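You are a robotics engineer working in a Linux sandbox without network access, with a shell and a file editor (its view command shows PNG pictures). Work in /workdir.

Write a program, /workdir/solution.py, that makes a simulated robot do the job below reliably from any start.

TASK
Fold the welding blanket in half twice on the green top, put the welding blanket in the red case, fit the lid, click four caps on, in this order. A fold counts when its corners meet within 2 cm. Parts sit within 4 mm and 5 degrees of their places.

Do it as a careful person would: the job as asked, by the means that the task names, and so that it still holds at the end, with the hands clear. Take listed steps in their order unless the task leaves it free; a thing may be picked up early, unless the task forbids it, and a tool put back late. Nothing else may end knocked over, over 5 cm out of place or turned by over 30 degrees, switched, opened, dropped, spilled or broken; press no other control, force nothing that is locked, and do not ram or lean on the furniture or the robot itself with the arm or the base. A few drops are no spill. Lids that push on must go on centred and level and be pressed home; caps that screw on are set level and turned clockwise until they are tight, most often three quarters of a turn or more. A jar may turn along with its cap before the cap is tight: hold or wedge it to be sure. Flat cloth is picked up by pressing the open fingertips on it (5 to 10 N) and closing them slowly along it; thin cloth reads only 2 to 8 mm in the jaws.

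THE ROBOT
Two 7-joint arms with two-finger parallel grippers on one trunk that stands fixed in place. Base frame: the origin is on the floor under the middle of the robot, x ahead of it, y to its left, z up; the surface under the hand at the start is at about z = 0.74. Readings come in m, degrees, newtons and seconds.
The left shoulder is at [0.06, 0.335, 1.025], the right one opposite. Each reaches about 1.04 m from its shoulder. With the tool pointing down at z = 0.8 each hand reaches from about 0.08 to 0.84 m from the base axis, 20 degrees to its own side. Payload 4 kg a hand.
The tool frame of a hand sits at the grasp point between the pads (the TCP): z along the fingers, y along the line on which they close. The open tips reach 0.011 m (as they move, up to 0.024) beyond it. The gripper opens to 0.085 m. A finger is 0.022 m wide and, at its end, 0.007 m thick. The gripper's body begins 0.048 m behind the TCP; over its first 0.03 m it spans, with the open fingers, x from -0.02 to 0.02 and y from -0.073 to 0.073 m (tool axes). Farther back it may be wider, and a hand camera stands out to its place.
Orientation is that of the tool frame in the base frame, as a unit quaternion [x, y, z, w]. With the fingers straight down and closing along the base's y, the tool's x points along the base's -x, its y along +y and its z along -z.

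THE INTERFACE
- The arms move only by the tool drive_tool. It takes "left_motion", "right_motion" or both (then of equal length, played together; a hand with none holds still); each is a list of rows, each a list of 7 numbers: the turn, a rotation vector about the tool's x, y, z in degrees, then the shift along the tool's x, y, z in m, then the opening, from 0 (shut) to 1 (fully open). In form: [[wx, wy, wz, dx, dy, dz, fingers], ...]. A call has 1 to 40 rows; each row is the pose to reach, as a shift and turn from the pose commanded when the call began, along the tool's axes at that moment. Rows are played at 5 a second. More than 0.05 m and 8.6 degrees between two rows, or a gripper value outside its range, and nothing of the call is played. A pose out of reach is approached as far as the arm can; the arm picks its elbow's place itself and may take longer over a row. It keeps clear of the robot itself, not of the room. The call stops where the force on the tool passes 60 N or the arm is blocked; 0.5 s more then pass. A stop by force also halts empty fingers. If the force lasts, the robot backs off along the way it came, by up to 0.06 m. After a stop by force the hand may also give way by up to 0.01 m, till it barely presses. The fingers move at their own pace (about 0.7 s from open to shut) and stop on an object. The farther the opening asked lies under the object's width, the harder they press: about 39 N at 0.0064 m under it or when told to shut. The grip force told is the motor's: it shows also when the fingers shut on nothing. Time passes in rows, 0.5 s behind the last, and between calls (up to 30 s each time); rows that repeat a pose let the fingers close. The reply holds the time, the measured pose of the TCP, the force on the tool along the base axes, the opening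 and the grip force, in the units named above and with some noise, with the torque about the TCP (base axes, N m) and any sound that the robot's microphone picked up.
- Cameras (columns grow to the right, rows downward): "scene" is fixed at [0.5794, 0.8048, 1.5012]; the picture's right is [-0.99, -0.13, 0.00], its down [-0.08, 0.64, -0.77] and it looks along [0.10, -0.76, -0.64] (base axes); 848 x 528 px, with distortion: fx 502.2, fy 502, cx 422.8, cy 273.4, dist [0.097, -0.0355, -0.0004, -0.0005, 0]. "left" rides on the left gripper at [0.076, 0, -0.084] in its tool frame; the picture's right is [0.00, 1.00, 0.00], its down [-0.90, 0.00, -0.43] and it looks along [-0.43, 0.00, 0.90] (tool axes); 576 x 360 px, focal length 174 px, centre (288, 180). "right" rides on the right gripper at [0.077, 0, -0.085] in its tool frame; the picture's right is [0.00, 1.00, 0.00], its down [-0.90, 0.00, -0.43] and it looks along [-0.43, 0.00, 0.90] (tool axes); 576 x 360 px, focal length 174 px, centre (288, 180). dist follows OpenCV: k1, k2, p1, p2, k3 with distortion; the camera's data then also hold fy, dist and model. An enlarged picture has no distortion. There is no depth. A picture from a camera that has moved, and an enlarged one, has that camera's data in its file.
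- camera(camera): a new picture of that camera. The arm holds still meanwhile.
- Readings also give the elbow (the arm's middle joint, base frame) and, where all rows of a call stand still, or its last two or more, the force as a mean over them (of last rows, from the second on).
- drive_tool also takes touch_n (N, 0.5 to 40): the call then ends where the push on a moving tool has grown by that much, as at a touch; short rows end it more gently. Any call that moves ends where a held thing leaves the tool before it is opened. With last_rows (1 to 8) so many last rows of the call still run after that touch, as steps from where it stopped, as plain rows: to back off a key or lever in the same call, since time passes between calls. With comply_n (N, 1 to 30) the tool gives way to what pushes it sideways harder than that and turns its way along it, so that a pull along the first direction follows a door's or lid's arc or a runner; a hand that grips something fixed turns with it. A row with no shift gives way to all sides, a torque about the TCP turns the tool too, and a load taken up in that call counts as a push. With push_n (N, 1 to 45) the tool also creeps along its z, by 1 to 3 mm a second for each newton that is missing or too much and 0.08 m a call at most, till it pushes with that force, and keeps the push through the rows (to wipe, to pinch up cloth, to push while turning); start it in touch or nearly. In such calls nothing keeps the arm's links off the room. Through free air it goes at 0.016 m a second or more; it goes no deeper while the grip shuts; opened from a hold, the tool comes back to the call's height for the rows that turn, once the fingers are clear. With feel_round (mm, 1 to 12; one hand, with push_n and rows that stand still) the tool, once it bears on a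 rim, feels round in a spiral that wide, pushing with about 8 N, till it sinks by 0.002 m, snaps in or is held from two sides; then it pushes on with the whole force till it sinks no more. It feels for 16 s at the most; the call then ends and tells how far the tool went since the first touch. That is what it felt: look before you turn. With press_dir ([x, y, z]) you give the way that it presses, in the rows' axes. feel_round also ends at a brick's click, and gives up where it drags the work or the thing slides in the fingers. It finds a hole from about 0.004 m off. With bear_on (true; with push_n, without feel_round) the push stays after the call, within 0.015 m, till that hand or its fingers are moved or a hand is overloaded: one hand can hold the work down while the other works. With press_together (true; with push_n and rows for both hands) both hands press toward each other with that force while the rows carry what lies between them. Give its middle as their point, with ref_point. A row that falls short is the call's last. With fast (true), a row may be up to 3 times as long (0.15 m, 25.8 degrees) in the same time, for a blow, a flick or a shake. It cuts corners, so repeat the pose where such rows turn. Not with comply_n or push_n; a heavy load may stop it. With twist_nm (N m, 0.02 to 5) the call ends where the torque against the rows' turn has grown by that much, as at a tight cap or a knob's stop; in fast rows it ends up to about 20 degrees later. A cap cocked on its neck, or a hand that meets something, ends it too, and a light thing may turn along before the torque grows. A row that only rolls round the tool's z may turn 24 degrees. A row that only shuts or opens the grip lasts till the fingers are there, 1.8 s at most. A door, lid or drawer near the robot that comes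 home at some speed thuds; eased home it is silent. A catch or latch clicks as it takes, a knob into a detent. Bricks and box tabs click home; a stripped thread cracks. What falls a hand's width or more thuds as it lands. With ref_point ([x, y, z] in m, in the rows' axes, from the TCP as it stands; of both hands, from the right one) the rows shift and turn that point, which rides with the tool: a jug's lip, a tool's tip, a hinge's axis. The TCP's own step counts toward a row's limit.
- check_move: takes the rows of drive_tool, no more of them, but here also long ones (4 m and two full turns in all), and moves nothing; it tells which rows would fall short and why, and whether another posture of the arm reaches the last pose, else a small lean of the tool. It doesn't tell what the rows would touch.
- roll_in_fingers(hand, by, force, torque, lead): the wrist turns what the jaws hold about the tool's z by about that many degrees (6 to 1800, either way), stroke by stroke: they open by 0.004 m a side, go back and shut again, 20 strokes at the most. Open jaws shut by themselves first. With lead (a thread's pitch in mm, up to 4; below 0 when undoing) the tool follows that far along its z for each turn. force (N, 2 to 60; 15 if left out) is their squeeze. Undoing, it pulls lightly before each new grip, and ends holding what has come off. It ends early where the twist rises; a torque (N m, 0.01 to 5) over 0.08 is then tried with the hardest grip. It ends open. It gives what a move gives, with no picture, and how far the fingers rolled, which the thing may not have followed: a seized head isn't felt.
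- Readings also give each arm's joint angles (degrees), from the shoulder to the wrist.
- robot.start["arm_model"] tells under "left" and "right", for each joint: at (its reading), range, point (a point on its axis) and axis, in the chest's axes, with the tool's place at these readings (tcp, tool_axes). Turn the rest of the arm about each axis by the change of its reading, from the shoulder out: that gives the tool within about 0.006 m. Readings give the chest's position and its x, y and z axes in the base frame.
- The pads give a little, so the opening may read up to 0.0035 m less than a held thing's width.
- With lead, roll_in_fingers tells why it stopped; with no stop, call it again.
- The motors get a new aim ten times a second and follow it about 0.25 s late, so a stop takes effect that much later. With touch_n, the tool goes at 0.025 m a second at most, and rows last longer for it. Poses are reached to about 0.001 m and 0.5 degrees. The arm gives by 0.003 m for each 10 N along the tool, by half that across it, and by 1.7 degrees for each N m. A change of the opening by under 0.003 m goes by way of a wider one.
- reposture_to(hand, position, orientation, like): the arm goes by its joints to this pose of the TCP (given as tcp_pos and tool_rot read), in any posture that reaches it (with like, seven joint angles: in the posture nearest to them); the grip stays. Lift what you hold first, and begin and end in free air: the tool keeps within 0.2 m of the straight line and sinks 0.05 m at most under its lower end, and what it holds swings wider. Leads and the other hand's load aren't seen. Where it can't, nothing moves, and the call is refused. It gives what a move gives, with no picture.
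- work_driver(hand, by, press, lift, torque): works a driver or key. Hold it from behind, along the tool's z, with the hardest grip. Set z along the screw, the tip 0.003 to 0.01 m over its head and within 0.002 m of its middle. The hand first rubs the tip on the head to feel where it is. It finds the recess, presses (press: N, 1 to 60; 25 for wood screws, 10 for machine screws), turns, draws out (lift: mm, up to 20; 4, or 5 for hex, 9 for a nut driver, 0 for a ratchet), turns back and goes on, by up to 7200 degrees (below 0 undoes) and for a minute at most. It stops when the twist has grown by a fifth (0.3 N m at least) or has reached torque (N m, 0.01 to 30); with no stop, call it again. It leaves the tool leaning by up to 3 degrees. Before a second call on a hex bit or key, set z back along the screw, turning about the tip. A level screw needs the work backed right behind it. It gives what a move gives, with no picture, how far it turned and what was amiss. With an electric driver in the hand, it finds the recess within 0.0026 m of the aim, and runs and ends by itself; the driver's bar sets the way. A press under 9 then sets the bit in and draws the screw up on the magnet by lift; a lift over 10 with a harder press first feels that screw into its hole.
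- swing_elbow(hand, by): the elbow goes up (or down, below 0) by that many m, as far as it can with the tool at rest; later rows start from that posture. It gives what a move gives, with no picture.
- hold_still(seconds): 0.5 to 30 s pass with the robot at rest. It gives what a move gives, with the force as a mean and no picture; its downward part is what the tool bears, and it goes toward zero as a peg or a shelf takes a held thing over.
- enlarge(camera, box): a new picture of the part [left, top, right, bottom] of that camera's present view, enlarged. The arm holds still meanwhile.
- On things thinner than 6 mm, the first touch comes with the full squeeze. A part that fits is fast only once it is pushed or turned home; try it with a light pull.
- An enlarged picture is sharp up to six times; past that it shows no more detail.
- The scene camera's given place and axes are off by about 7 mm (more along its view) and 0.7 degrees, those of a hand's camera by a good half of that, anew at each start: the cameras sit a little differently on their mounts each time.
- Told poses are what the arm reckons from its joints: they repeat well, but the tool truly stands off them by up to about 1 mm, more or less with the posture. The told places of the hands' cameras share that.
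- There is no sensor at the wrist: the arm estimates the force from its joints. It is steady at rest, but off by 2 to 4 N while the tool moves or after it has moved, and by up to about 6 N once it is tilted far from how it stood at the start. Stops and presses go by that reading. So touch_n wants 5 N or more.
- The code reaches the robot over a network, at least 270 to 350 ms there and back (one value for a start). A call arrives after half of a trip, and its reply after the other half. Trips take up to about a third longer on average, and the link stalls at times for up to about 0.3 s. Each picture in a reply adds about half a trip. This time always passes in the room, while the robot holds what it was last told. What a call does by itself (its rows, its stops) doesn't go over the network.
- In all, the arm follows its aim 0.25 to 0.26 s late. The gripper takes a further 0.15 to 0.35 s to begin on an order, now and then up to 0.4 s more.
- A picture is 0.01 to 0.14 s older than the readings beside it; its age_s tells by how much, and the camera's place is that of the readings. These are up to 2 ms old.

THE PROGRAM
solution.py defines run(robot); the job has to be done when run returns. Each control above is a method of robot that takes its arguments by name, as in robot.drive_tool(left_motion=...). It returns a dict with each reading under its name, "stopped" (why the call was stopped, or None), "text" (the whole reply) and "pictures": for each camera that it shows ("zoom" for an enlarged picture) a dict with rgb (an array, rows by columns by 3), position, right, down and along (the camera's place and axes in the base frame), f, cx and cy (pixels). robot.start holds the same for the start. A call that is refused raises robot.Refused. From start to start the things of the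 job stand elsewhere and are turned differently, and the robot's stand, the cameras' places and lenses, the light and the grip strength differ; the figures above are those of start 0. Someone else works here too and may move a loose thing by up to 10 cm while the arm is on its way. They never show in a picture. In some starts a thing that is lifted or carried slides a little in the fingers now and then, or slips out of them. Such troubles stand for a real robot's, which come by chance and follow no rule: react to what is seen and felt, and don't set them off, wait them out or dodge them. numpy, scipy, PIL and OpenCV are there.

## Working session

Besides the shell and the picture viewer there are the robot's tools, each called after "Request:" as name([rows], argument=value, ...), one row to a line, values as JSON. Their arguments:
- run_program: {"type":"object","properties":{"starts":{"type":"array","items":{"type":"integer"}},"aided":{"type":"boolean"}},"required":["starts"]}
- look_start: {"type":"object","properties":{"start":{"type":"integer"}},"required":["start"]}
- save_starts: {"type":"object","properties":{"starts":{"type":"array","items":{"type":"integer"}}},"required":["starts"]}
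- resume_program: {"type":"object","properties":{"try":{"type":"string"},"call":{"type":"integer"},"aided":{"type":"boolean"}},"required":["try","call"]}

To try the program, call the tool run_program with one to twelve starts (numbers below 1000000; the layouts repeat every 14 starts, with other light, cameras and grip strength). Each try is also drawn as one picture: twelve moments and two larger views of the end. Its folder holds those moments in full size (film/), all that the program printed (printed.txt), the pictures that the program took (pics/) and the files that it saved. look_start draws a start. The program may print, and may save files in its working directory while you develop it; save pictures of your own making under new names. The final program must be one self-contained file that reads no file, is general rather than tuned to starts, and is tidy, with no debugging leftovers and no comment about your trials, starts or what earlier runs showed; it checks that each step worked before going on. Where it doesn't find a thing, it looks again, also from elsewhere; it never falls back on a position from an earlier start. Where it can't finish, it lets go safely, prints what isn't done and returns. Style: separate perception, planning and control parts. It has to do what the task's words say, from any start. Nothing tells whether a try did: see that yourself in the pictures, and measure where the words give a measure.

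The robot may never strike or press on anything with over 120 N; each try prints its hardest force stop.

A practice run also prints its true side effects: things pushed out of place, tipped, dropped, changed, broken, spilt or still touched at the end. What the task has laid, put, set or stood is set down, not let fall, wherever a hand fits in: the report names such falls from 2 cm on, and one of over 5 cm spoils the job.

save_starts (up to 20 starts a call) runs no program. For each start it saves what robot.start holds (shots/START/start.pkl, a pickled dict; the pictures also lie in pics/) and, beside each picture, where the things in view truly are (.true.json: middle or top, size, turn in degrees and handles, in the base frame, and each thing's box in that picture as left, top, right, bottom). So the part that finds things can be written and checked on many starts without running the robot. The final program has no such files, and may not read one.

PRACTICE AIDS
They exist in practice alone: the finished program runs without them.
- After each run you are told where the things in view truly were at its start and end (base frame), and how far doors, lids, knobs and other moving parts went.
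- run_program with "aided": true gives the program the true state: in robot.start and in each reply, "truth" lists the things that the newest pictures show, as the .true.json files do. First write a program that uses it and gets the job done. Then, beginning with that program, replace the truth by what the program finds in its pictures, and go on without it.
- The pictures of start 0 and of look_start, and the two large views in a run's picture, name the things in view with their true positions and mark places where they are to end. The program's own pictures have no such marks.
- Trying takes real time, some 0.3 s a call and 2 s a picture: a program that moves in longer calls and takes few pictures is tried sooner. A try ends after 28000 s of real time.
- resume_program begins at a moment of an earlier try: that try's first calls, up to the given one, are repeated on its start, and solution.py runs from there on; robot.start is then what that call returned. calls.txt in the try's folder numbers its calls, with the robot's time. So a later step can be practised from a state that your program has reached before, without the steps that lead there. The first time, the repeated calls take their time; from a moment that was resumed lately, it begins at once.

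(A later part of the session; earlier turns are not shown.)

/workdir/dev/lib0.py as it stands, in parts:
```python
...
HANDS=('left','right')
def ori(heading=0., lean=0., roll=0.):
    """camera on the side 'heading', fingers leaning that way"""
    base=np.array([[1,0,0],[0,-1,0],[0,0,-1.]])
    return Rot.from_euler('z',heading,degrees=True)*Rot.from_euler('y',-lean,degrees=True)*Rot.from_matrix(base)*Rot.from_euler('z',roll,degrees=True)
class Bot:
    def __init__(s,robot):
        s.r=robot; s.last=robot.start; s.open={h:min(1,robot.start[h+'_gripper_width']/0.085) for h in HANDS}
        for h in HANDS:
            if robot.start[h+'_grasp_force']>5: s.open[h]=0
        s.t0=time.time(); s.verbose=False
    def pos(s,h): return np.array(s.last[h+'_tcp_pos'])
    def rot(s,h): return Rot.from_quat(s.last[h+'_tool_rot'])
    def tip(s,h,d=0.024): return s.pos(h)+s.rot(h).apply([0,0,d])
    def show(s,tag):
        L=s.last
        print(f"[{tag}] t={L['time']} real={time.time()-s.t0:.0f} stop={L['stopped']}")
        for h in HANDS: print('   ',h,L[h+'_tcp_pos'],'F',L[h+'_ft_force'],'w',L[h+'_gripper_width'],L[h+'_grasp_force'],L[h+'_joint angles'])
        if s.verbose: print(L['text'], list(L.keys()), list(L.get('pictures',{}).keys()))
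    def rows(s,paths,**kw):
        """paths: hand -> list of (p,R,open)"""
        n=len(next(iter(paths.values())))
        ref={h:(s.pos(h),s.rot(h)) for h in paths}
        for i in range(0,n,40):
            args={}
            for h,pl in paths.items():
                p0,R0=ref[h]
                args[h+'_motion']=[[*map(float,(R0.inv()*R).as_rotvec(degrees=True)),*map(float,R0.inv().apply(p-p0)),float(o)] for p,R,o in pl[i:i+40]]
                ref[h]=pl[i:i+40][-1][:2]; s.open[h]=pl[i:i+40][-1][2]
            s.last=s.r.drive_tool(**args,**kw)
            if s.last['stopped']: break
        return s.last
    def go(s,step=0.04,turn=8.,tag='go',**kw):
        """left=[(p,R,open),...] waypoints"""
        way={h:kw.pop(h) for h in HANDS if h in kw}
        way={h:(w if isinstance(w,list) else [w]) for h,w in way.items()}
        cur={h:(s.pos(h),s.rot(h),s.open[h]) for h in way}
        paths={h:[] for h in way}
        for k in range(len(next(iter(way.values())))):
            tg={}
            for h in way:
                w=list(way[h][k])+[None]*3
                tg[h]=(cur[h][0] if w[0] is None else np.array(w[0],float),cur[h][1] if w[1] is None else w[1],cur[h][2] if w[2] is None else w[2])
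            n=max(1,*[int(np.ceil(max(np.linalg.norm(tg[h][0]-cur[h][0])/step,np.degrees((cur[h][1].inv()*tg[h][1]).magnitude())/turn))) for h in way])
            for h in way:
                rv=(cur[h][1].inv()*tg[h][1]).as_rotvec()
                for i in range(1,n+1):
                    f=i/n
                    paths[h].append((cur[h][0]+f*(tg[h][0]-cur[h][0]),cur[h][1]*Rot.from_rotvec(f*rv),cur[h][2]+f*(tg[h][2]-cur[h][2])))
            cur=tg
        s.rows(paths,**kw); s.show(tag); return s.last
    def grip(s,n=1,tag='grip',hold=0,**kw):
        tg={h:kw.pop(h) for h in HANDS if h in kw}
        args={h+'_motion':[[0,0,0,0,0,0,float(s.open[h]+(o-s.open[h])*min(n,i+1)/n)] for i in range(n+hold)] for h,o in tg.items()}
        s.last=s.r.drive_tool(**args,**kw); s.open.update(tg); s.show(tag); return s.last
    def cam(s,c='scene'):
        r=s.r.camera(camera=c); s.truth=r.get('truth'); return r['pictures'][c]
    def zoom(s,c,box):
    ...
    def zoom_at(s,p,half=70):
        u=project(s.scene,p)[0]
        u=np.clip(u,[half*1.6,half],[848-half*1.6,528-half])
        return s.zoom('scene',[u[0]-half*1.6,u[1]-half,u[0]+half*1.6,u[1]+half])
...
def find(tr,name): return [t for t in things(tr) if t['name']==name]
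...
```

Request:
run_program(starts=[0], aided=true)

```text
start 0: the program ran to its end; ended at 53 s after 29 calls; force stops 0; side effects: none; picture: runs/002_start0/film.png
truly, at the start (base frame, m): welding blanket middle [0.734, -0.071, 0.741], its own corners [[0.535, 0.14, 0.741], [0.529, -0.262, 0.741], [0.926, -0.275, 0.741], [0.933, 0.126, 0.741]], 100% lying open; green top top [0.87, -0.05, 0.74], turned -90.0 degrees; blanket case top [0.715, -0.435, 0.744], turned -90.0 degrees; case lid middle [0.758, 0.323, 0.758], turned 92.0 degrees; black cap middle [0.551, 0.202, 0.748], turned -95.0 degrees; black cap middle [0.547, 0.325, 0.748], turned 1.0 degrees; black cap middle [0.554, 0.252, 0.748], turned -32.0 degrees; black cap middle [0.568, 0.399, 0.748], turned 9.0 degrees; red case middle [0.715, -0.435, 0.773], turned -90.0 degrees
truly, at the end (base frame, m): welding blanket middle [0.589, -0.03, 0.742], its own corners [[0.558, 0.169, 0.741], [0.522, -0.217, 0.741], [0.517, -0.172, 0.744], [0.564, 0.124, 0.744]], 45% lying open; green top top [0.87, -0.05, 0.74], turned -90.0 degrees; blanket case top [0.715, -0.435, 0.744], turned -90.0 degrees; case lid middle [0.758, 0.323, 0.758], turned 92.0 degrees; black cap middle [0.551, 0.202, 0.748], turned -95.0 degrees; black cap middle [0.547, 0.325, 0.748], turned 1.0 degrees; black cap middle [0.554, 0.252, 0.748], turned -32.0 degrees; black cap middle [0.568, 0.399, 0.748], turned 9.0 degrees; red case middle [0.715, -0.435, 0.773], turned -90.0 degrees
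2.6 real=69 stop=None
    left [0.8982, 0.0837, 0.802] F [0.8, -6.6, -3.0] w 0.0036 7.1 [24.4, 73.9, 16.1, 32.3, -2.2, 42.1, -23.2]
    right [0.8879, -0.2341, 0.8056] F [-1.7, 8.2, -1.9] w 0.0049 6.2 [8.2, 64.2, 0.2, 54.5, 9.4, 26.3, -14.9]
[{'name': 'welding blanket', 'centre': [0.745, -0.071, 0.748], 'corners': [[0.553, 0.142, 0.741], [0.54, -0.26, 0.741], [0.92, -0.235, 0.764], [0.932, 0.09, 0.76]], 'top_z': 0.796, 'own_corners': [[0.553, 0.142, 0.741], [0.54, -0.26, 0.741], [0.92, -0.235, 0.764], [0.932, 0.09, 0.76]], 'lies_open': 0.95}]
[go] t=38.1 real=87 stop=None
    left [0.6957, 0.0938, 0.9163] F [0.8, -15.5, -2.5] w 0.0023 39.0 [27.3, 46.1, 10.4, 63.1, -3.7, 56.7, -18.9]
    right [0.6908, -0.2267, 0.9167] F [-1.3, 16.8, 0.4] w 0.0029 38.7 [8.0, 40.5, -3.7, 73.9, 5.4, 50.7, -13.5]
[{'name': 'welding blanket', 'centre': [0.661, -0.067, 0.792], 'corners': [[0.553, 0.142, 0.741], [0.542, -0.26, 0.741], [0.709, -0.27, 0.746], [0.73, 0.127, 0.746]], 'top_z': 0.906, 'own_corners': [[0.553, 0.142, 0.741], [0.542, -0.26, 0.741], [0.705, -0.222, 0.866], [0.713, 0.096, 0.865]], 'lies_open': 0.45}]
[go] t=42.7 real=103 stop=None
    left [0.5552, 0.1022, 0.782] F [-0.2, -31.2, -2.1] w 0.0023 38.9 [27.2, 47.9, 5.7, 85.4, -7.4, 46.5, -18.6]
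    right [0.5489, -0.227, 0.7802] F [-0.7, 31.9, 1.1] w 0.0036 38.9 [7.9, 44.3, -5.1, 94.9, 3.7, 40.6, -14.2]
[{'name': 'welding blanket', 'centre': [0.593, -0.065, 0.745], 'corners': [[0.529, 0.13, 0.743], [0.516, -0.262, 0.747], [0.674, -0.265, 0.756], [0.692, 0.127, 0.753]], 'top_z': 0.772, 'own_corners': [[0.551, 0.141, 0.741], [0.542, -0.259, 0.741], [0.544, -0.224, 0.743], [0.559, 0.094, 0.744]], 'lies_open': 0.45}]
[grip] t=47.0 real=116 stop=None
    left [0.5576, 0.1285, 0.7779] F [-0.5, 1.4, -2.2] w 0.0383 0.0 [27.1, 48.2, 7.6, 85.9, -5.7, 47.0, -19.0]
    right [0.549, -0.2519, 0.7787] F [-2.7, -0.7, 1.0] w 0.0383 0.0 [8.1, 44.4, -2.9, 94.9, 5.4, 41.5, -15.0]
[go] t=51.0 real=120 stop=None
    left [0.5084, 0.229, 1.0281] F [-0.8, 1.4, -2.6] w 0.0851 0.0 [26.7, 9.2, 12.2, 103.5, 4.4, 48.5, -17.5]
    right [0.4997, -0.3515, 1.028] F [-1.2, 0.7, -0.9] w 0.0851 0.2 [-7.8, 6.4, -4.0, 106.9, -1.7, 46.8, 5.1]
[{'name': 'welding blanket', 'centre': [0.589, -0.03, 0.742], 'corners': [[0.52, 0.15, 0.75], [0.484, -0.2, 0.722], [0.656, -0.237, 0.742], [0.699, 0.149, 0.75]], 'top_z': 0.767, 'own_corners': [[0.558, 0.169, 0.741], [0.522, -0.217, 0.741], [0.517, -0.172, 0.744], [0.564, 0.124, 0.744]], 'lies_open': 0.45}]
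```

```bash
cd /workdir/runs/002_start0; ls . pics film; cat calls.txt | cut -c1-150; cut -c1-420 printed.txt | grep -v -E '^(left_|right_|chest|time)' | head -60
```

```text
.:
calls.txt
film
film.png
pics
printed.txt
solution.py

film:
00_0s.png
01_6s.png
02_8s.png
03_15s.png
04_30s.png
05_34s.png
06_34s.png
07_38s.png
08_43s.png
09_51s.png
10_51s.png
11_53s.png

pics:
000_left.json
000_left.png
000_right.json
000_right.png
000_scene.json
000_scene.png
005_left.json
005_left.png
006_right.json
006_right.png
007_scene.json
007_scene.png
012_zoom.json
012_zoom.png
013_left.json
013_left.png
016_zoom.json
016_zoom.png
017_left.json
017_left.png
019_zoom.json
019_zoom.png
020_left.json
020_left.png
021_scene.json
021_scene.png
023_scene.json
023_scene.png
025_scene.json
025_scene.png
026_zoom.json
026_zoom.png
028_zoom.json
028_zoom.png
031_scene.json
031_scene.png
032_zoom.json
032_zoom.png
033_left.json
033_left.png
1 0.2 s check_move
2 0.5 s check_move
3 6.3 s drive_tool
4 6.7 s camera
5 7.1 s camera
6 7.6 s camera
7 11.2 s drive_tool
8 15.2 s drive_tool
9 18.9 s drive_tool
10 19.3 s enlarge
11 19.8 s camera
12 30.0 s drive_tool
13 30.3 s enlarge
14 30.8 s camera
15 32.6 s drive_tool
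16 33.0 s enlarge
17 33.5 s camera
18 34.0 s camera
19 38.1 s drive_tool
20 38.5 s camera
21 42.7 s drive_tool
22 43.0 s camera
23 43.6 s enlarge
24 47.0 s drive_tool
25 47.3 s enlarge
26 51.0 s drive_tool
27 51.3 s camera
28 51.8 s enlarge
29 52.3 s camera
[{'name': 'welding blanket', 'centre': [0.734, -0.071, 0.741], 'corners': [[0.535, 0.14, 0.741], [0.529, -0.262, 0.741], [0.926, -0.275, 0.741], [0.933, 0.126, 0.741]], 'top_z': 0.741, 'own_corners': [[0.535, 0.14, 0.741], [0.529, -0.262, 0.741], [0.926, -0.275, 0.741], [0.933, 0.126, 0.741]], 'lies_open': 1.0}, {'name': 'green top', 'top': [0.87, -0.05, 0.74], 'size': [1.29, 0.71], 'yaw': -90.0}, {'name': 'blanket c
every row is in reach
right hand would fall short: row 1, 2 (row 1: joint 6, 7 at its end (1 is at the shoulder); short by 0.001 m and 21.0 degrees; another posture of the arm reaches the last pose)
[go] t=6.3 real=4 stop=None
    left [0.6004, 0.2498, 1.0004] F [0.4, 0.7, -1.6] w 0.0851 0.1 [18.6, 21.3, 11.9, 92.5, -2.1, 46.7, -7.3]
    right [0.6005, -0.3, 1.0002] F [-1.9, 0.3, -0.8] w 0.0851 0.1 [-1.4, 20.9, -7.2, 93.1, 5.7, 46.2, -8.1]
left joints allow a turn about the tool's z of: [230.0, -220.0]
right joints allow a turn about the tool's z of: [220.0, -230.0]
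[go] t=11.2 real=9 stop=None
    left [0.8995, 0.0955, 0.7828] F [1.8, 0.0, -1.5] w 0.0383 0.0 [23.8, 73.9, 15.9, 36.7, -2.3, 36.6, -22.3]
    right [0.8923, -0.2448, 0.783] F [-1.5, 0.4, -0.3] w 0.0383 0.0 [7.6, 66.4, 0.4, 54.1, 9.9, 24.2, -15.2]
left joints allow a turn about the tool's z of: [220.0, -170.0]
right joints allow a turn about the tool's z of: [200.0, -220.0]
[touch] t=15.2 real=14 stop=stopped in row 16 (left hand): the force on the tool changed by as much as was asked; the commanded pose now lies on the row's line, as far along as the tool got
    left [0.9005, 0.095, 0.7655] F [2.3, 1.7, 0.3] w 0.0383 0.1 [23.9, 74.7, 15.8, 38.9, -2.4, 32.4, -22.7]
    right [0.8921, -0.2453, 0.7828] F [-0.5, 0.1, -0.5] w 0.0383 0.1 [7.5, 66.4, 0.4, 54.1, 9.8, 24.2, -15.2]
left joints allow a turn about the tool's z of: [220.0, -170.0]
stopped in row 16 (left hand): the force on the tool changed by as much as was asked; the commanded pose now lies on the row's line, as far along as the tool got ['stopped', 'text', 'time', 'left_tcp_pos', 'left_tool_rot', 'left_ft_force', 'left_torque', 'left_gripper_width', 'left_grasp_force', 'left_joint angles', 'left_elbow', 'right_tcp_pos', 'right_tool_rot', 'right_ft_force', 'right_torque', 'right_gripper_widt
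[touch] t=18.9 real=22 stop=stopped in row 14 (right hand): the force on the tool changed by as much as was asked; the commanded pose now lies on the row's line, as far along as the tool got
    left [0.8989, 0.0948, 0.7657] F [3.0, 0.7, 0.6] w 0.0383 0.0 [24.0, 74.9, 15.9, 38.0, -2.3, 33.7, -22.7]
    right [0.8934, -0.2446, 0.764] F [-1.5, 1.2, 0.2] w 0.0389 0.0 [7.7, 68.2, 0.8, 53.6, 9.8, 22.9, -15.4]
right joints allow a turn about the tool's z of: [200.0, -220.0]
stopped in row 14 (right hand): the force on the tool changed by as much as was asked; the commanded pose now lies on the row's line, as far along as the tool got ['stopped', 'text', 'time', 'left_tcp_pos', 'left_tool_rot', 'left_ft_force', 'left_torque', 'left_gripper_width', 'left_grasp_force', 'left_joint angles', 'left_elbow', 'right_tcp_pos', 'right_tool_rot', 'right_ft_force', 'right_torque', 'right_gripper_wid
[grip] t=30.0 real=58 stop=None
    left [0.9105, 0.082, 0.7663] F [-0.5, -7.7, 9.4] w 0.0036 7.0 [23.6, 76.9, 15.3, 33.8, -2.7, 34.3, -22.6]
    right [0.9001, -0.2357, 0.7654] F [-2.2, 6.6, 6.6] w 0.0052 7.1 [8.0, 69.1, 0.4, 51.8, 9.5, 23.1, -15.3]
left joints allow a turn about the tool's z of: [210.0, -170.0]
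right joints allow a turn about the tool's z of: [200.0, -220.0]
[go] t=32.6 real=69 stop=None
    left [0.8982, 0.0837, 0.802] F [0.8, -6.6, -3.0] w 0.0036 7.1 [24.4, 73.9, 16.1, 32.3, -2.2, 42.1, -23.2]
    right [0.8879, -0.2341, 0.8056] F [-1.7, 8.2, -1.9] w 0.0049 6.2 [8.2, 64.2, 0.2, 54.5, 9.4, 26.3, -14.9]
[{'name': 'welding blanket', 'centre': [0.745, -0.071, 0.748], 'corners': [[0.553, 0.142, 0.741], [0.54, -0.26, 0.741], [0.92, -0.235, 0.764], [0.932, 0.09, 0.76]], 'top_z': 0.796, 'own_corners': [[0.553, 0.142, 0.741], [0.54, -0.26, 0.741], [0.92, -0.235, 0.764], [0.932, 0.09, 0.76]], 'lies_open': 0.95}]
[go] t=38.1 real=87 stop=None
    left [0.6957, 0.0938, 0.9163] F [0.8, -15.5, -2.5] w 0.0023 39.0 [27.3, 46.1, 10.4, 63.1, -3.7, 56.7, -18.9]
    right [0.6908, -0.2267, 0.9167] F [-1.3, 16.8, 0.4] w 0.0029 38.7 [8.0, 40.5, -3.7, 73.9, 5.4, 50.7, -13.5]
[{'name': 'welding blanket', 'centre': [0.661, -0.067, 0.792], 'corners': [[0.553, 0.142, 0.741], [0.542, -0.26, 0.741], [0.709, -0.27, 0.746], [0.73, 0.127, 0.746]], 'top_z': 0.906, 'own_corners': [[0.553, 0.142, 0.741], [0.542, -0.26, 0.741], [0.705, -0.222, 0.866], [0.713, 0.096, 0.865]], 'lies_open': 0.45}]
[go] t=42.7 real=103 stop=None
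    left [0.5552, 0.1022, 0.782] F [-0.2, -31.2, -2.1] w 0.0023 38.9 [27.2, 47.9, 5.7, 85.4, -7.4, 46.5, -18.6]
    right [0.5489, -0.227, 0.7802] F [-0.7, 31.9, 1.1] w 0.0036 38.9 [7.9, 44.3, -5.1, 94.9, 3.7, 40.6, -14.2]
[{'name': 'welding blanket', 'centre': [0.593, -0.065, 0.745], 'corners': [[0.529, 0.13, 0.743], [0.516, -0.262, 0.747], [0.674, -0.265, 0.756], [0.692, 0.127, 0.753]], 'top_z': 0.772, 'own_corners': [[0.551, 0.141, 0.741], [0.542, -0.259, 0.741], [0.544, -0.224, 0.743], [0.559, 0.094, 0.744]], 'lies_open': 0.45}]
[grip] t=47.0 real=116 stop=None
    left [0.5576, 0.1285, 0.7779] F [-0.5, 1.4, -2.2] w 0.0383 0.0 [27.1, 48.2, 7.6, 85.9, -5.7, 47.0, -19.0]
    right [0.549, -0.2519, 0.7787] F [-2.7, -0.7, 1.0] w 0.0383 0.0 [8.1, 44.4, -2.9, 94.9, 5.4, 41.5, -15.0]
[go] t=51.0 real=120 stop=None
    left [0.5084, 0.229, 1.0281] F [-0.8, 1.4, -2.6] w 0.0851 0.0 [26.7, 9.2, 12.2, 103.5, 4.4, 48.5, -17.5]
    right [0.4997, -0.3515, 1.028] F [-1.2, 0.7, -0.9] w 0.0851 0.2 [-7.8, 6.4, -4.0, 106.9, -1.7, 46.8, 5.1]
[{'name': 'welding blanket', 'centre': [0.589, -0.03, 0.742], 'corners': [[0.52, 0.15, 0.75], [0.484, -0.2, 0.722], [0.656, -0.237, 0.742], [0.699, 0.149, 0.75]], 'top_z': 0.767, 'own_corners': [[0.558, 0.169, 0.741], [0.522, -0.217, 0.741], [0.517, -0.172, 0.744], [0.564, 0.124, 0.744]], 'lies_open': 0.45}]
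```

View /workdir/runs/002_start0/film.png

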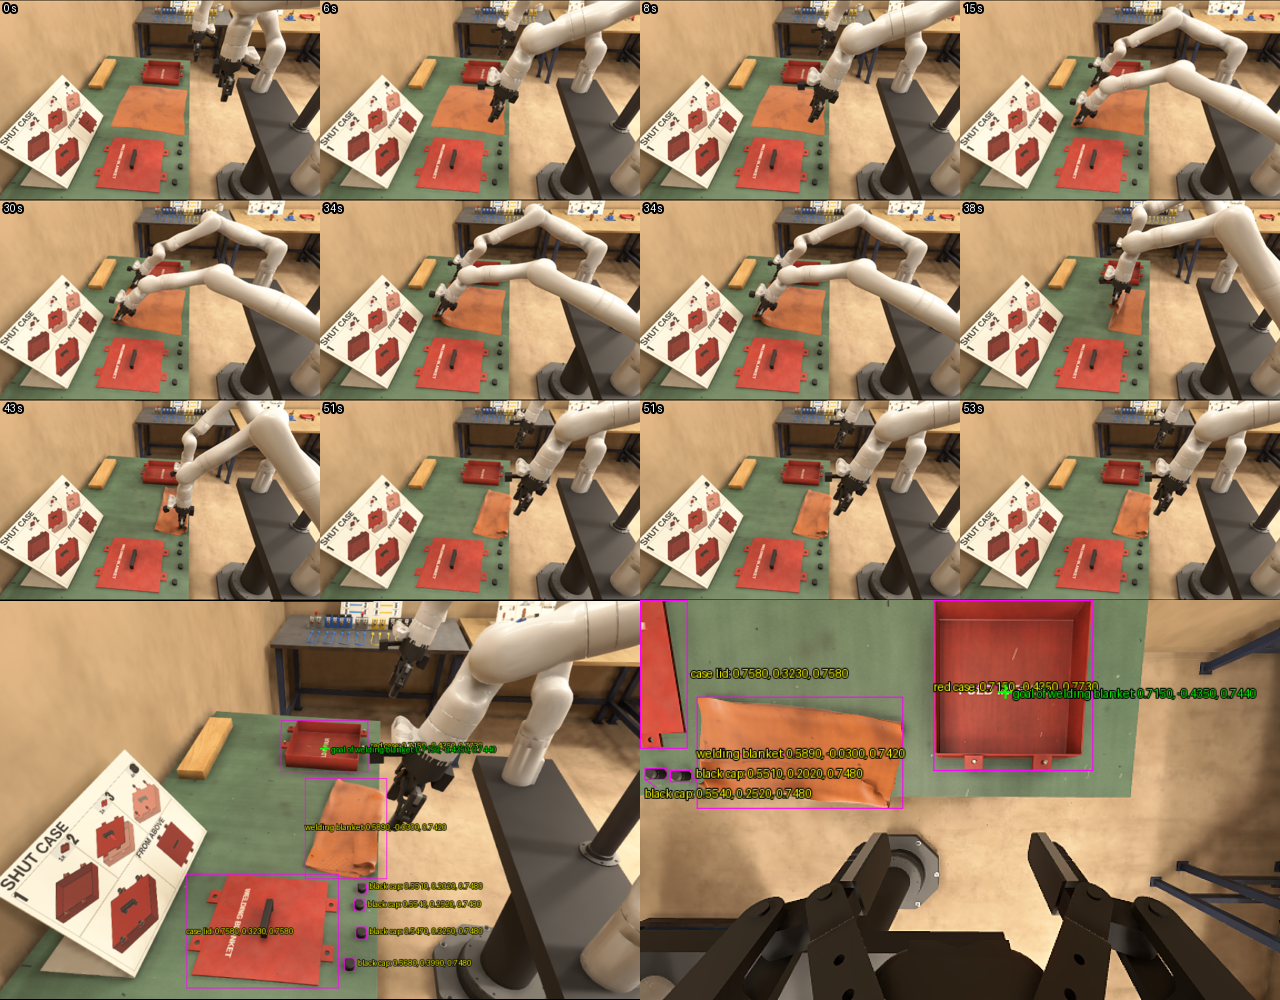

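```bash
cd /workdir; cat > dev/mont.py <<'EOF'
import sys,cv2,numpy as np
out,cols,w=sys.argv[1],int(sys.argv[2]),int(sys.argv[3])
ims=[]
for f in sys.argv[4:]:
    im=cv2.imread(f); h=int(w*0.625); s=min(w/im.shape[1],h/im.shape[0])
    im=cv2.resize(im,None,fx=s,fy=s,interpolation=cv2.INTER_AREA if s<1 else cv2.INTER_CUBIC)[:h,:w]
    c=np.zeros((h,w,3),np.uint8); c[:im.shape[0],:im.shape[1]]=im
    cv2.putText(c,'/'.join(f.replace('/pics','').split('/')[-2:]),(4,14),0,0.45,(255,255,0),1); ims.append(c)
while len(ims)%cols: ims.append(ims[0]*0)
cv2.imwrite(out,np.vstack([np.hstack(ims[i:i+cols]) for i in range(0,len(ims),cols)]))
EOF
R=runs/002_start0/pics; cat $R/012_zoom.json; python3 -c "
import cv2;print(cv2.imread('$R/012_zoom.png').shape)"; python3 dev/mont.py pics/a.png 3 560 $R/005_left.png $R/012_zoom.png $R/013_left.png $R/016_zoom.png $R/017_left.png $R/019_zoom.png $R/020_left.png $R/023_scene.png $R/026_zoom.png $R/028_zoom.png $R/032_zoom.png $R/033_left.png
```

```text
{"position": [0.5794, 0.8048, 1.5012], "right": [-0.9918, -0.1276, 0.0], "down": [-0.082, 0.6376, -0.766], "along": [0.0978, -0.7597, -0.6428], "f": 2656.2, "cx": 1023.8, "cy": 7.2, "age_s": 0.075}(527, 848, 3)
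```

View /workdir/pics/a.png

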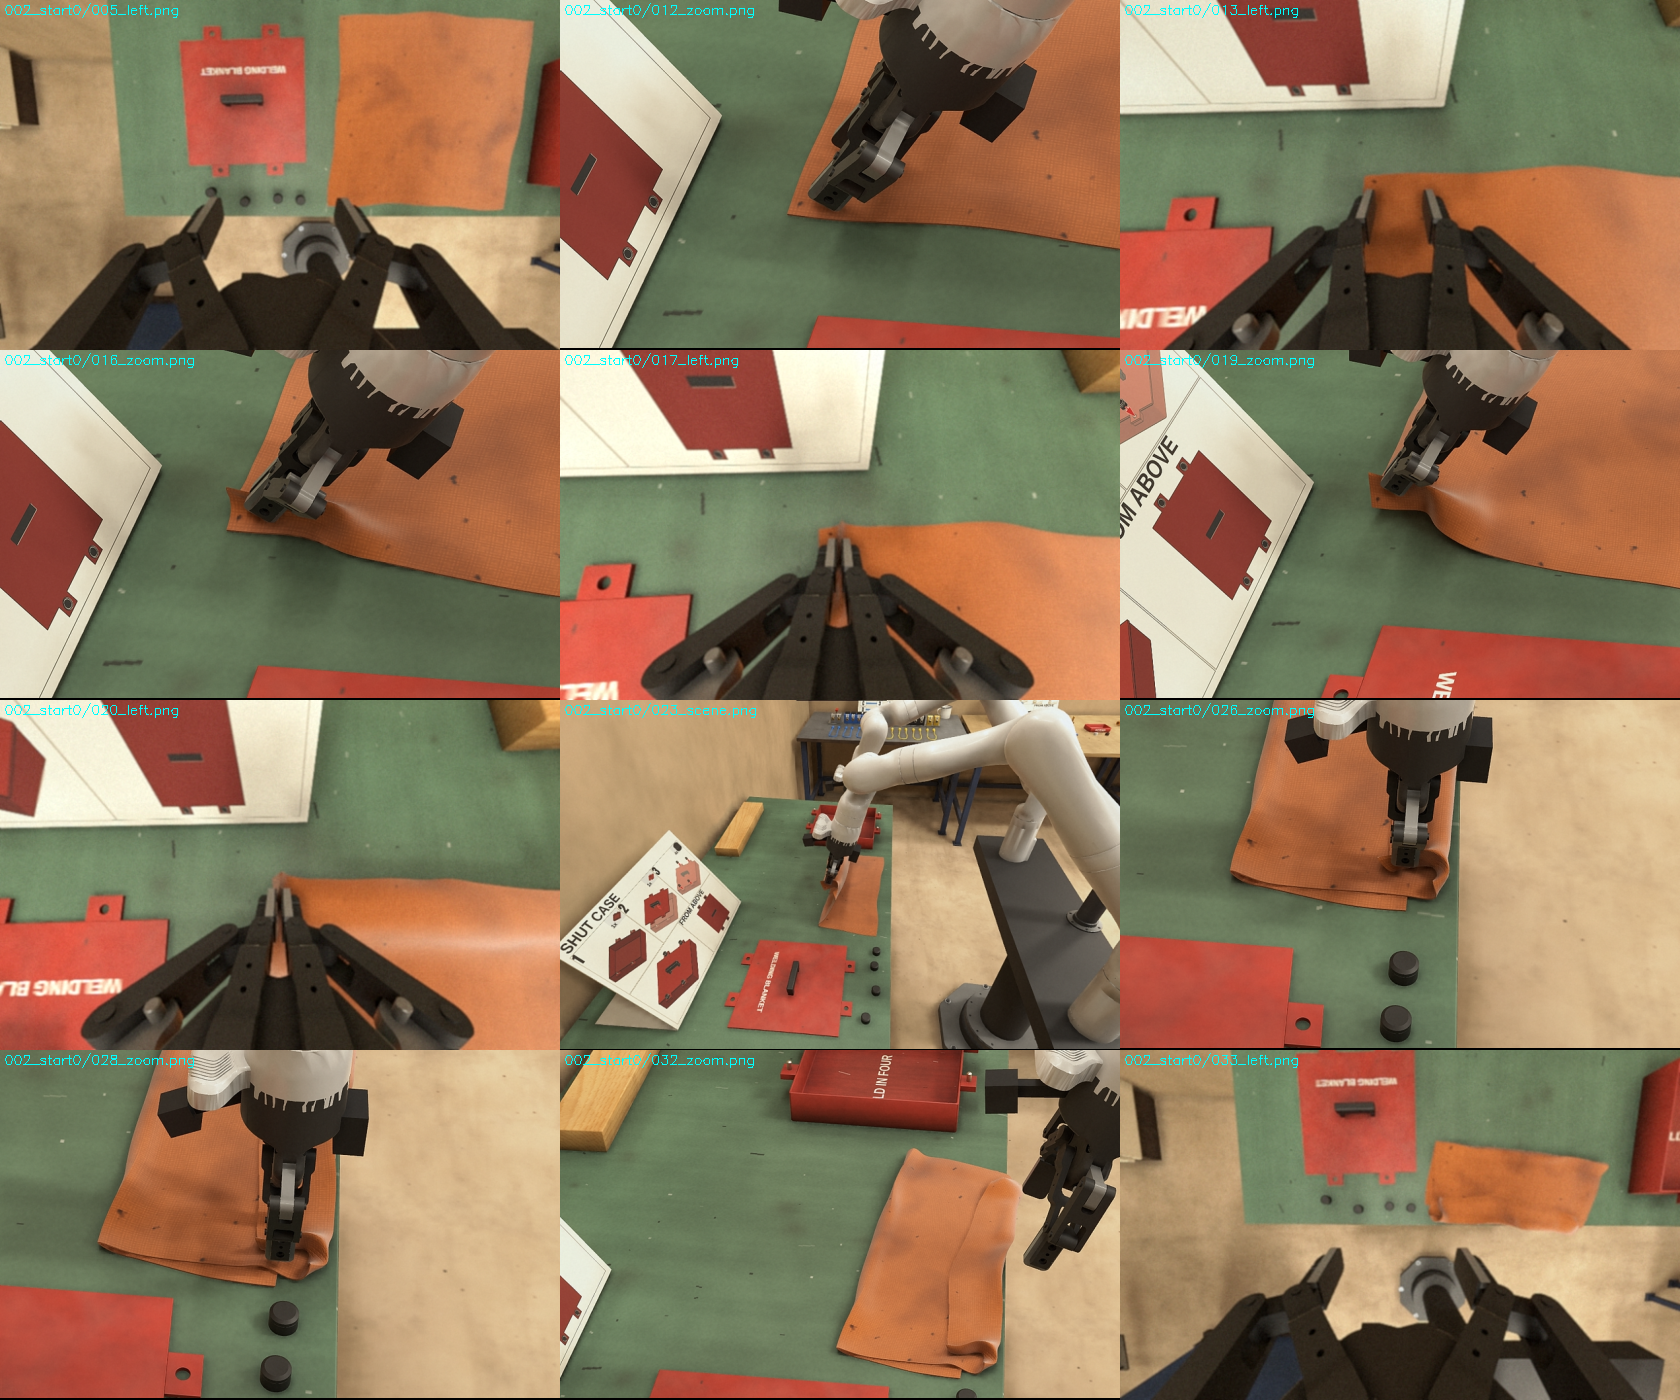

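```bash
cd /workdir/dev; python3 - <<'EOF'
s=open('lib0.py').read()
s=s.replace("s.t0=time.time(); s.verbose=False","s.t0=time.time(); s.verbose=False; s.cmd={}; s.sync()\n    def sync(s,*hs):\n        for h in hs or HANDS: s.cmd[h]=(s.pos(h),s.rot(h))")
s=s.replace("ref={h:(s.pos(h),s.rot(h)) for h in paths}","ref=s.cmd")
s=s.replace("if s.last['stopped']: break","if s.last['stopped'] or 'push_n' in kw: s.sync(*paths)\n            if s.last['stopped']: break")
s=s.replace("cur={h:(s.pos(h),s.rot(h),s.open[h]) for h in way}","cur={h:(*s.cmd[h],s.open[h]) for h in way}")
s=s.replace("s.open.update(tg); s.show(tag)","s.open.update(tg)\n        if 'push_n' in kw: s.sync(*tg)\n        s.show(tag)")
s=s.replace("""for h in HANDS: print('   ',h,L[h+'_tcp_pos'],'F',L[h+'_ft_force'],'w',L[h+'_gripper_width'],L[h+'_grasp_force'],L[h+'_joint angles'])""",
"""print('   ',*[f"{h[0]} tip {s.tip(h)} F{L[h+'_ft_force']} w {L[h+'_gripper_width']} {L[h+'_grasp_force']} j4 {L[h+'_joint angles'][3]} |" for h in HANDS])""")
s=s.replace("stop={L['stopped']}","stop={str(L['stopped'])[:70]} {[l for l in L['text'].splitlines() if not l.startswith(('left_','right_','chest','time','left joints','right joints','stopped'))]}")
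s+='''
def tcp(tip,R,d=0.023): return np.array(tip,float)-R.apply([0,0,d])
def turn(axis,deg): return Rot.from_rotvec(np.array(axis,float)/np.linalg.norm(axis)*deg,degrees=True)
UP=np.array([0,0,1.])
def cloth(b,tag):
    b.cam(); t=find(b.truth,'welding blanket')
    if not t: print(tag,'not seen'); return
    t=t[0]; C=np.array(t['own_corners'])
    print('CLOTH',tag,t['centre'],t['own_corners'],'top',t['top_z'],'open',t['lies_open'],'d01,12,23,30,02,13',[int(1000*np.linalg.norm(C[i]-C[j])) for i,j in((0,1),(1,2),(2,3),(3,0),(0,2),(1,3))],'outline',t['corners'])
    return t
'''
open('lib0.py','w').write(s)
EOF
cat > e2.py <<'EOF'
def run(robot):
    b=Bot(robot); b.scene=robot.start['pictures']['scene']
    T=find(robot.start['truth'],'welding blanket')[0]
    op={0.734:0.4,0.723:0.6,0.737:0.85}[T['centre'][0]]
    C=np.array(T['corners']); c=C.mean(0)
    far={h:[p for p in C if p[0]>c[0] and (p[1]>c[1])==(h=='left')][0] for h in HANDS}
    near={h:[p for p in C if p[0]<c[0] and (p[1]>c[1])==(h=='left')][0] for h in HANDS}
    sg={'left':1,'right':-1}
    v=far['left']+near['left']-far['right']-near['right']; v[2]=0; v/=np.linalg.norm(v); yaw=np.degrees(np.arctan2(-v[0],v[1]))
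    c=np.array(T['centre'])
    R={h:ori(yaw-90*sg[h],22) for h in HANDS}
    g={h:c+sg[h]*0.115*v for h in HANDS}
    b.go(**{h:[([.55,c[1]+sg[h]*.25,1.0],R[h],1),(tcp(g[h]+[0,0,.1],R[h]),R[h],op),(tcp(g[h]+[0,0,.015],R[h]),R[h],op)] for h in HANDS})
    for h in HANDS:
        b.go(**{h:(tcp(g[h]+[0,0,-.015],R[h]),R[h])},step=0.002,touch_n=6,tag='touch')
    pd=list(R['left'].inv().apply(-UP))
    b.grip(n=6,hold=1,left=0,right=0,push_n=7,press_dir=pd)
    b.grip(n=1,hold=1,left=0,right=0)
    b.zoom_at(c,90)
    b.go(**{h:(tcp(g[h]+[0,0,.11],R[h]),R[h]) for h in HANDS},step=0.02)
    b.zoom_at(c,110)
    b.go(**{h:(tcp(g[h]+[0,0,.22],R[h]),R[h]) for h in HANDS},step=0.02)
    b.sync(); cloth(b,'hang'); b.zoom_at(c+[0,0,.1],110)
    def pose(h,x,z,a):
        Rk=turn([0,-1,0],a)*ori(-90*sg[h],22)
        return (tcp([x,c[1]+sg[h]*.115,0.741+z],Rk),Rk)
    b.go(**{h:[pose(h,.80,.23,15)] for h in HANDS},step=0.02)
    b.go(**{h:[pose(h,.76,.17,20),pose(h,.69,.11,30)] for h in HANDS},step=0.02)
    b.zoom_at(c,110)
    b.go(**{h:[pose(h,.62,.05,40),pose(h,.58,.02,45)] for h in HANDS},step=0.02)
    cloth(b,'laid'); b.zoom_at(c-[.08,0,0],90)
    b.grip(n=1,hold=1,left=0.25,right=0.25)
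    b.go(**{h:[pose(h,.55,.04,45),pose(h,.52,.08,45),([.5,c[1]+sg[h]*.3,1.],ori(0,20),1)] for h in HANDS},step=0.025)
    T=cloth(b,'fold1'); c=np.array(T['centre']); c[2]=.741;  b.zoom_at(c,90)
    h='right'; R=ori(0,10)
    b.go(right=[(tcp(c+[0,0,.1],R),R,op),(tcp(c+[0,0,.02],R),R,op)])
    b.go(right=(tcp(c+[0,0,-.015],R),R),step=0.002,touch_n=6,tag='touch')
    b.grip(n=6,hold=1,right=0,push_n=8,press_dir=list(R.inv().apply(-UP)))
    b.grip(n=1,hold=1,right=0)
    b.zoom_at(c,90)
    b.go(right=(tcp(c+[0,0,.1],R),R),step=.02); b.zoom_at(c,110); b.cam('left')
    R=ori(90,10)
    b.go(right=[(tcp(c+[0,0,.24],ori(0,10)),ori(0,10)),(tcp(c+[0,0,.24],R),R)],step=.02); b.zoom_at(c+[0,0,.1],110); b.cam('left'); b.sync()
    cloth(b,'hang2')
    def pose(x,z,a):
        Rk=turn([0,-1,0],a)*R
        return (tcp([x,c[1],0.741+z],Rk),Rk)
    b.go(right=[pose(.8,.23,18),pose(.76,.17,20),pose(.69,.11,30),pose(.62,.05,40),pose(.58,.025,45)],step=.02)
    cloth(b,'laid2'); b.zoom_at(c,90)
    b.grip(n=1,hold=1,right=0.3)
    b.go(right=[pose(.55,.045,45),pose(.52,.08,45),([.6,c[1],1.],ori(0,20),1)],step=0.025)
    cloth(b,'fold2'); b.zoom_at(c,70); b.cam('right')
EOF
cat lib0.py e2.py > ../solution.py
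```

```text
(no output)
```

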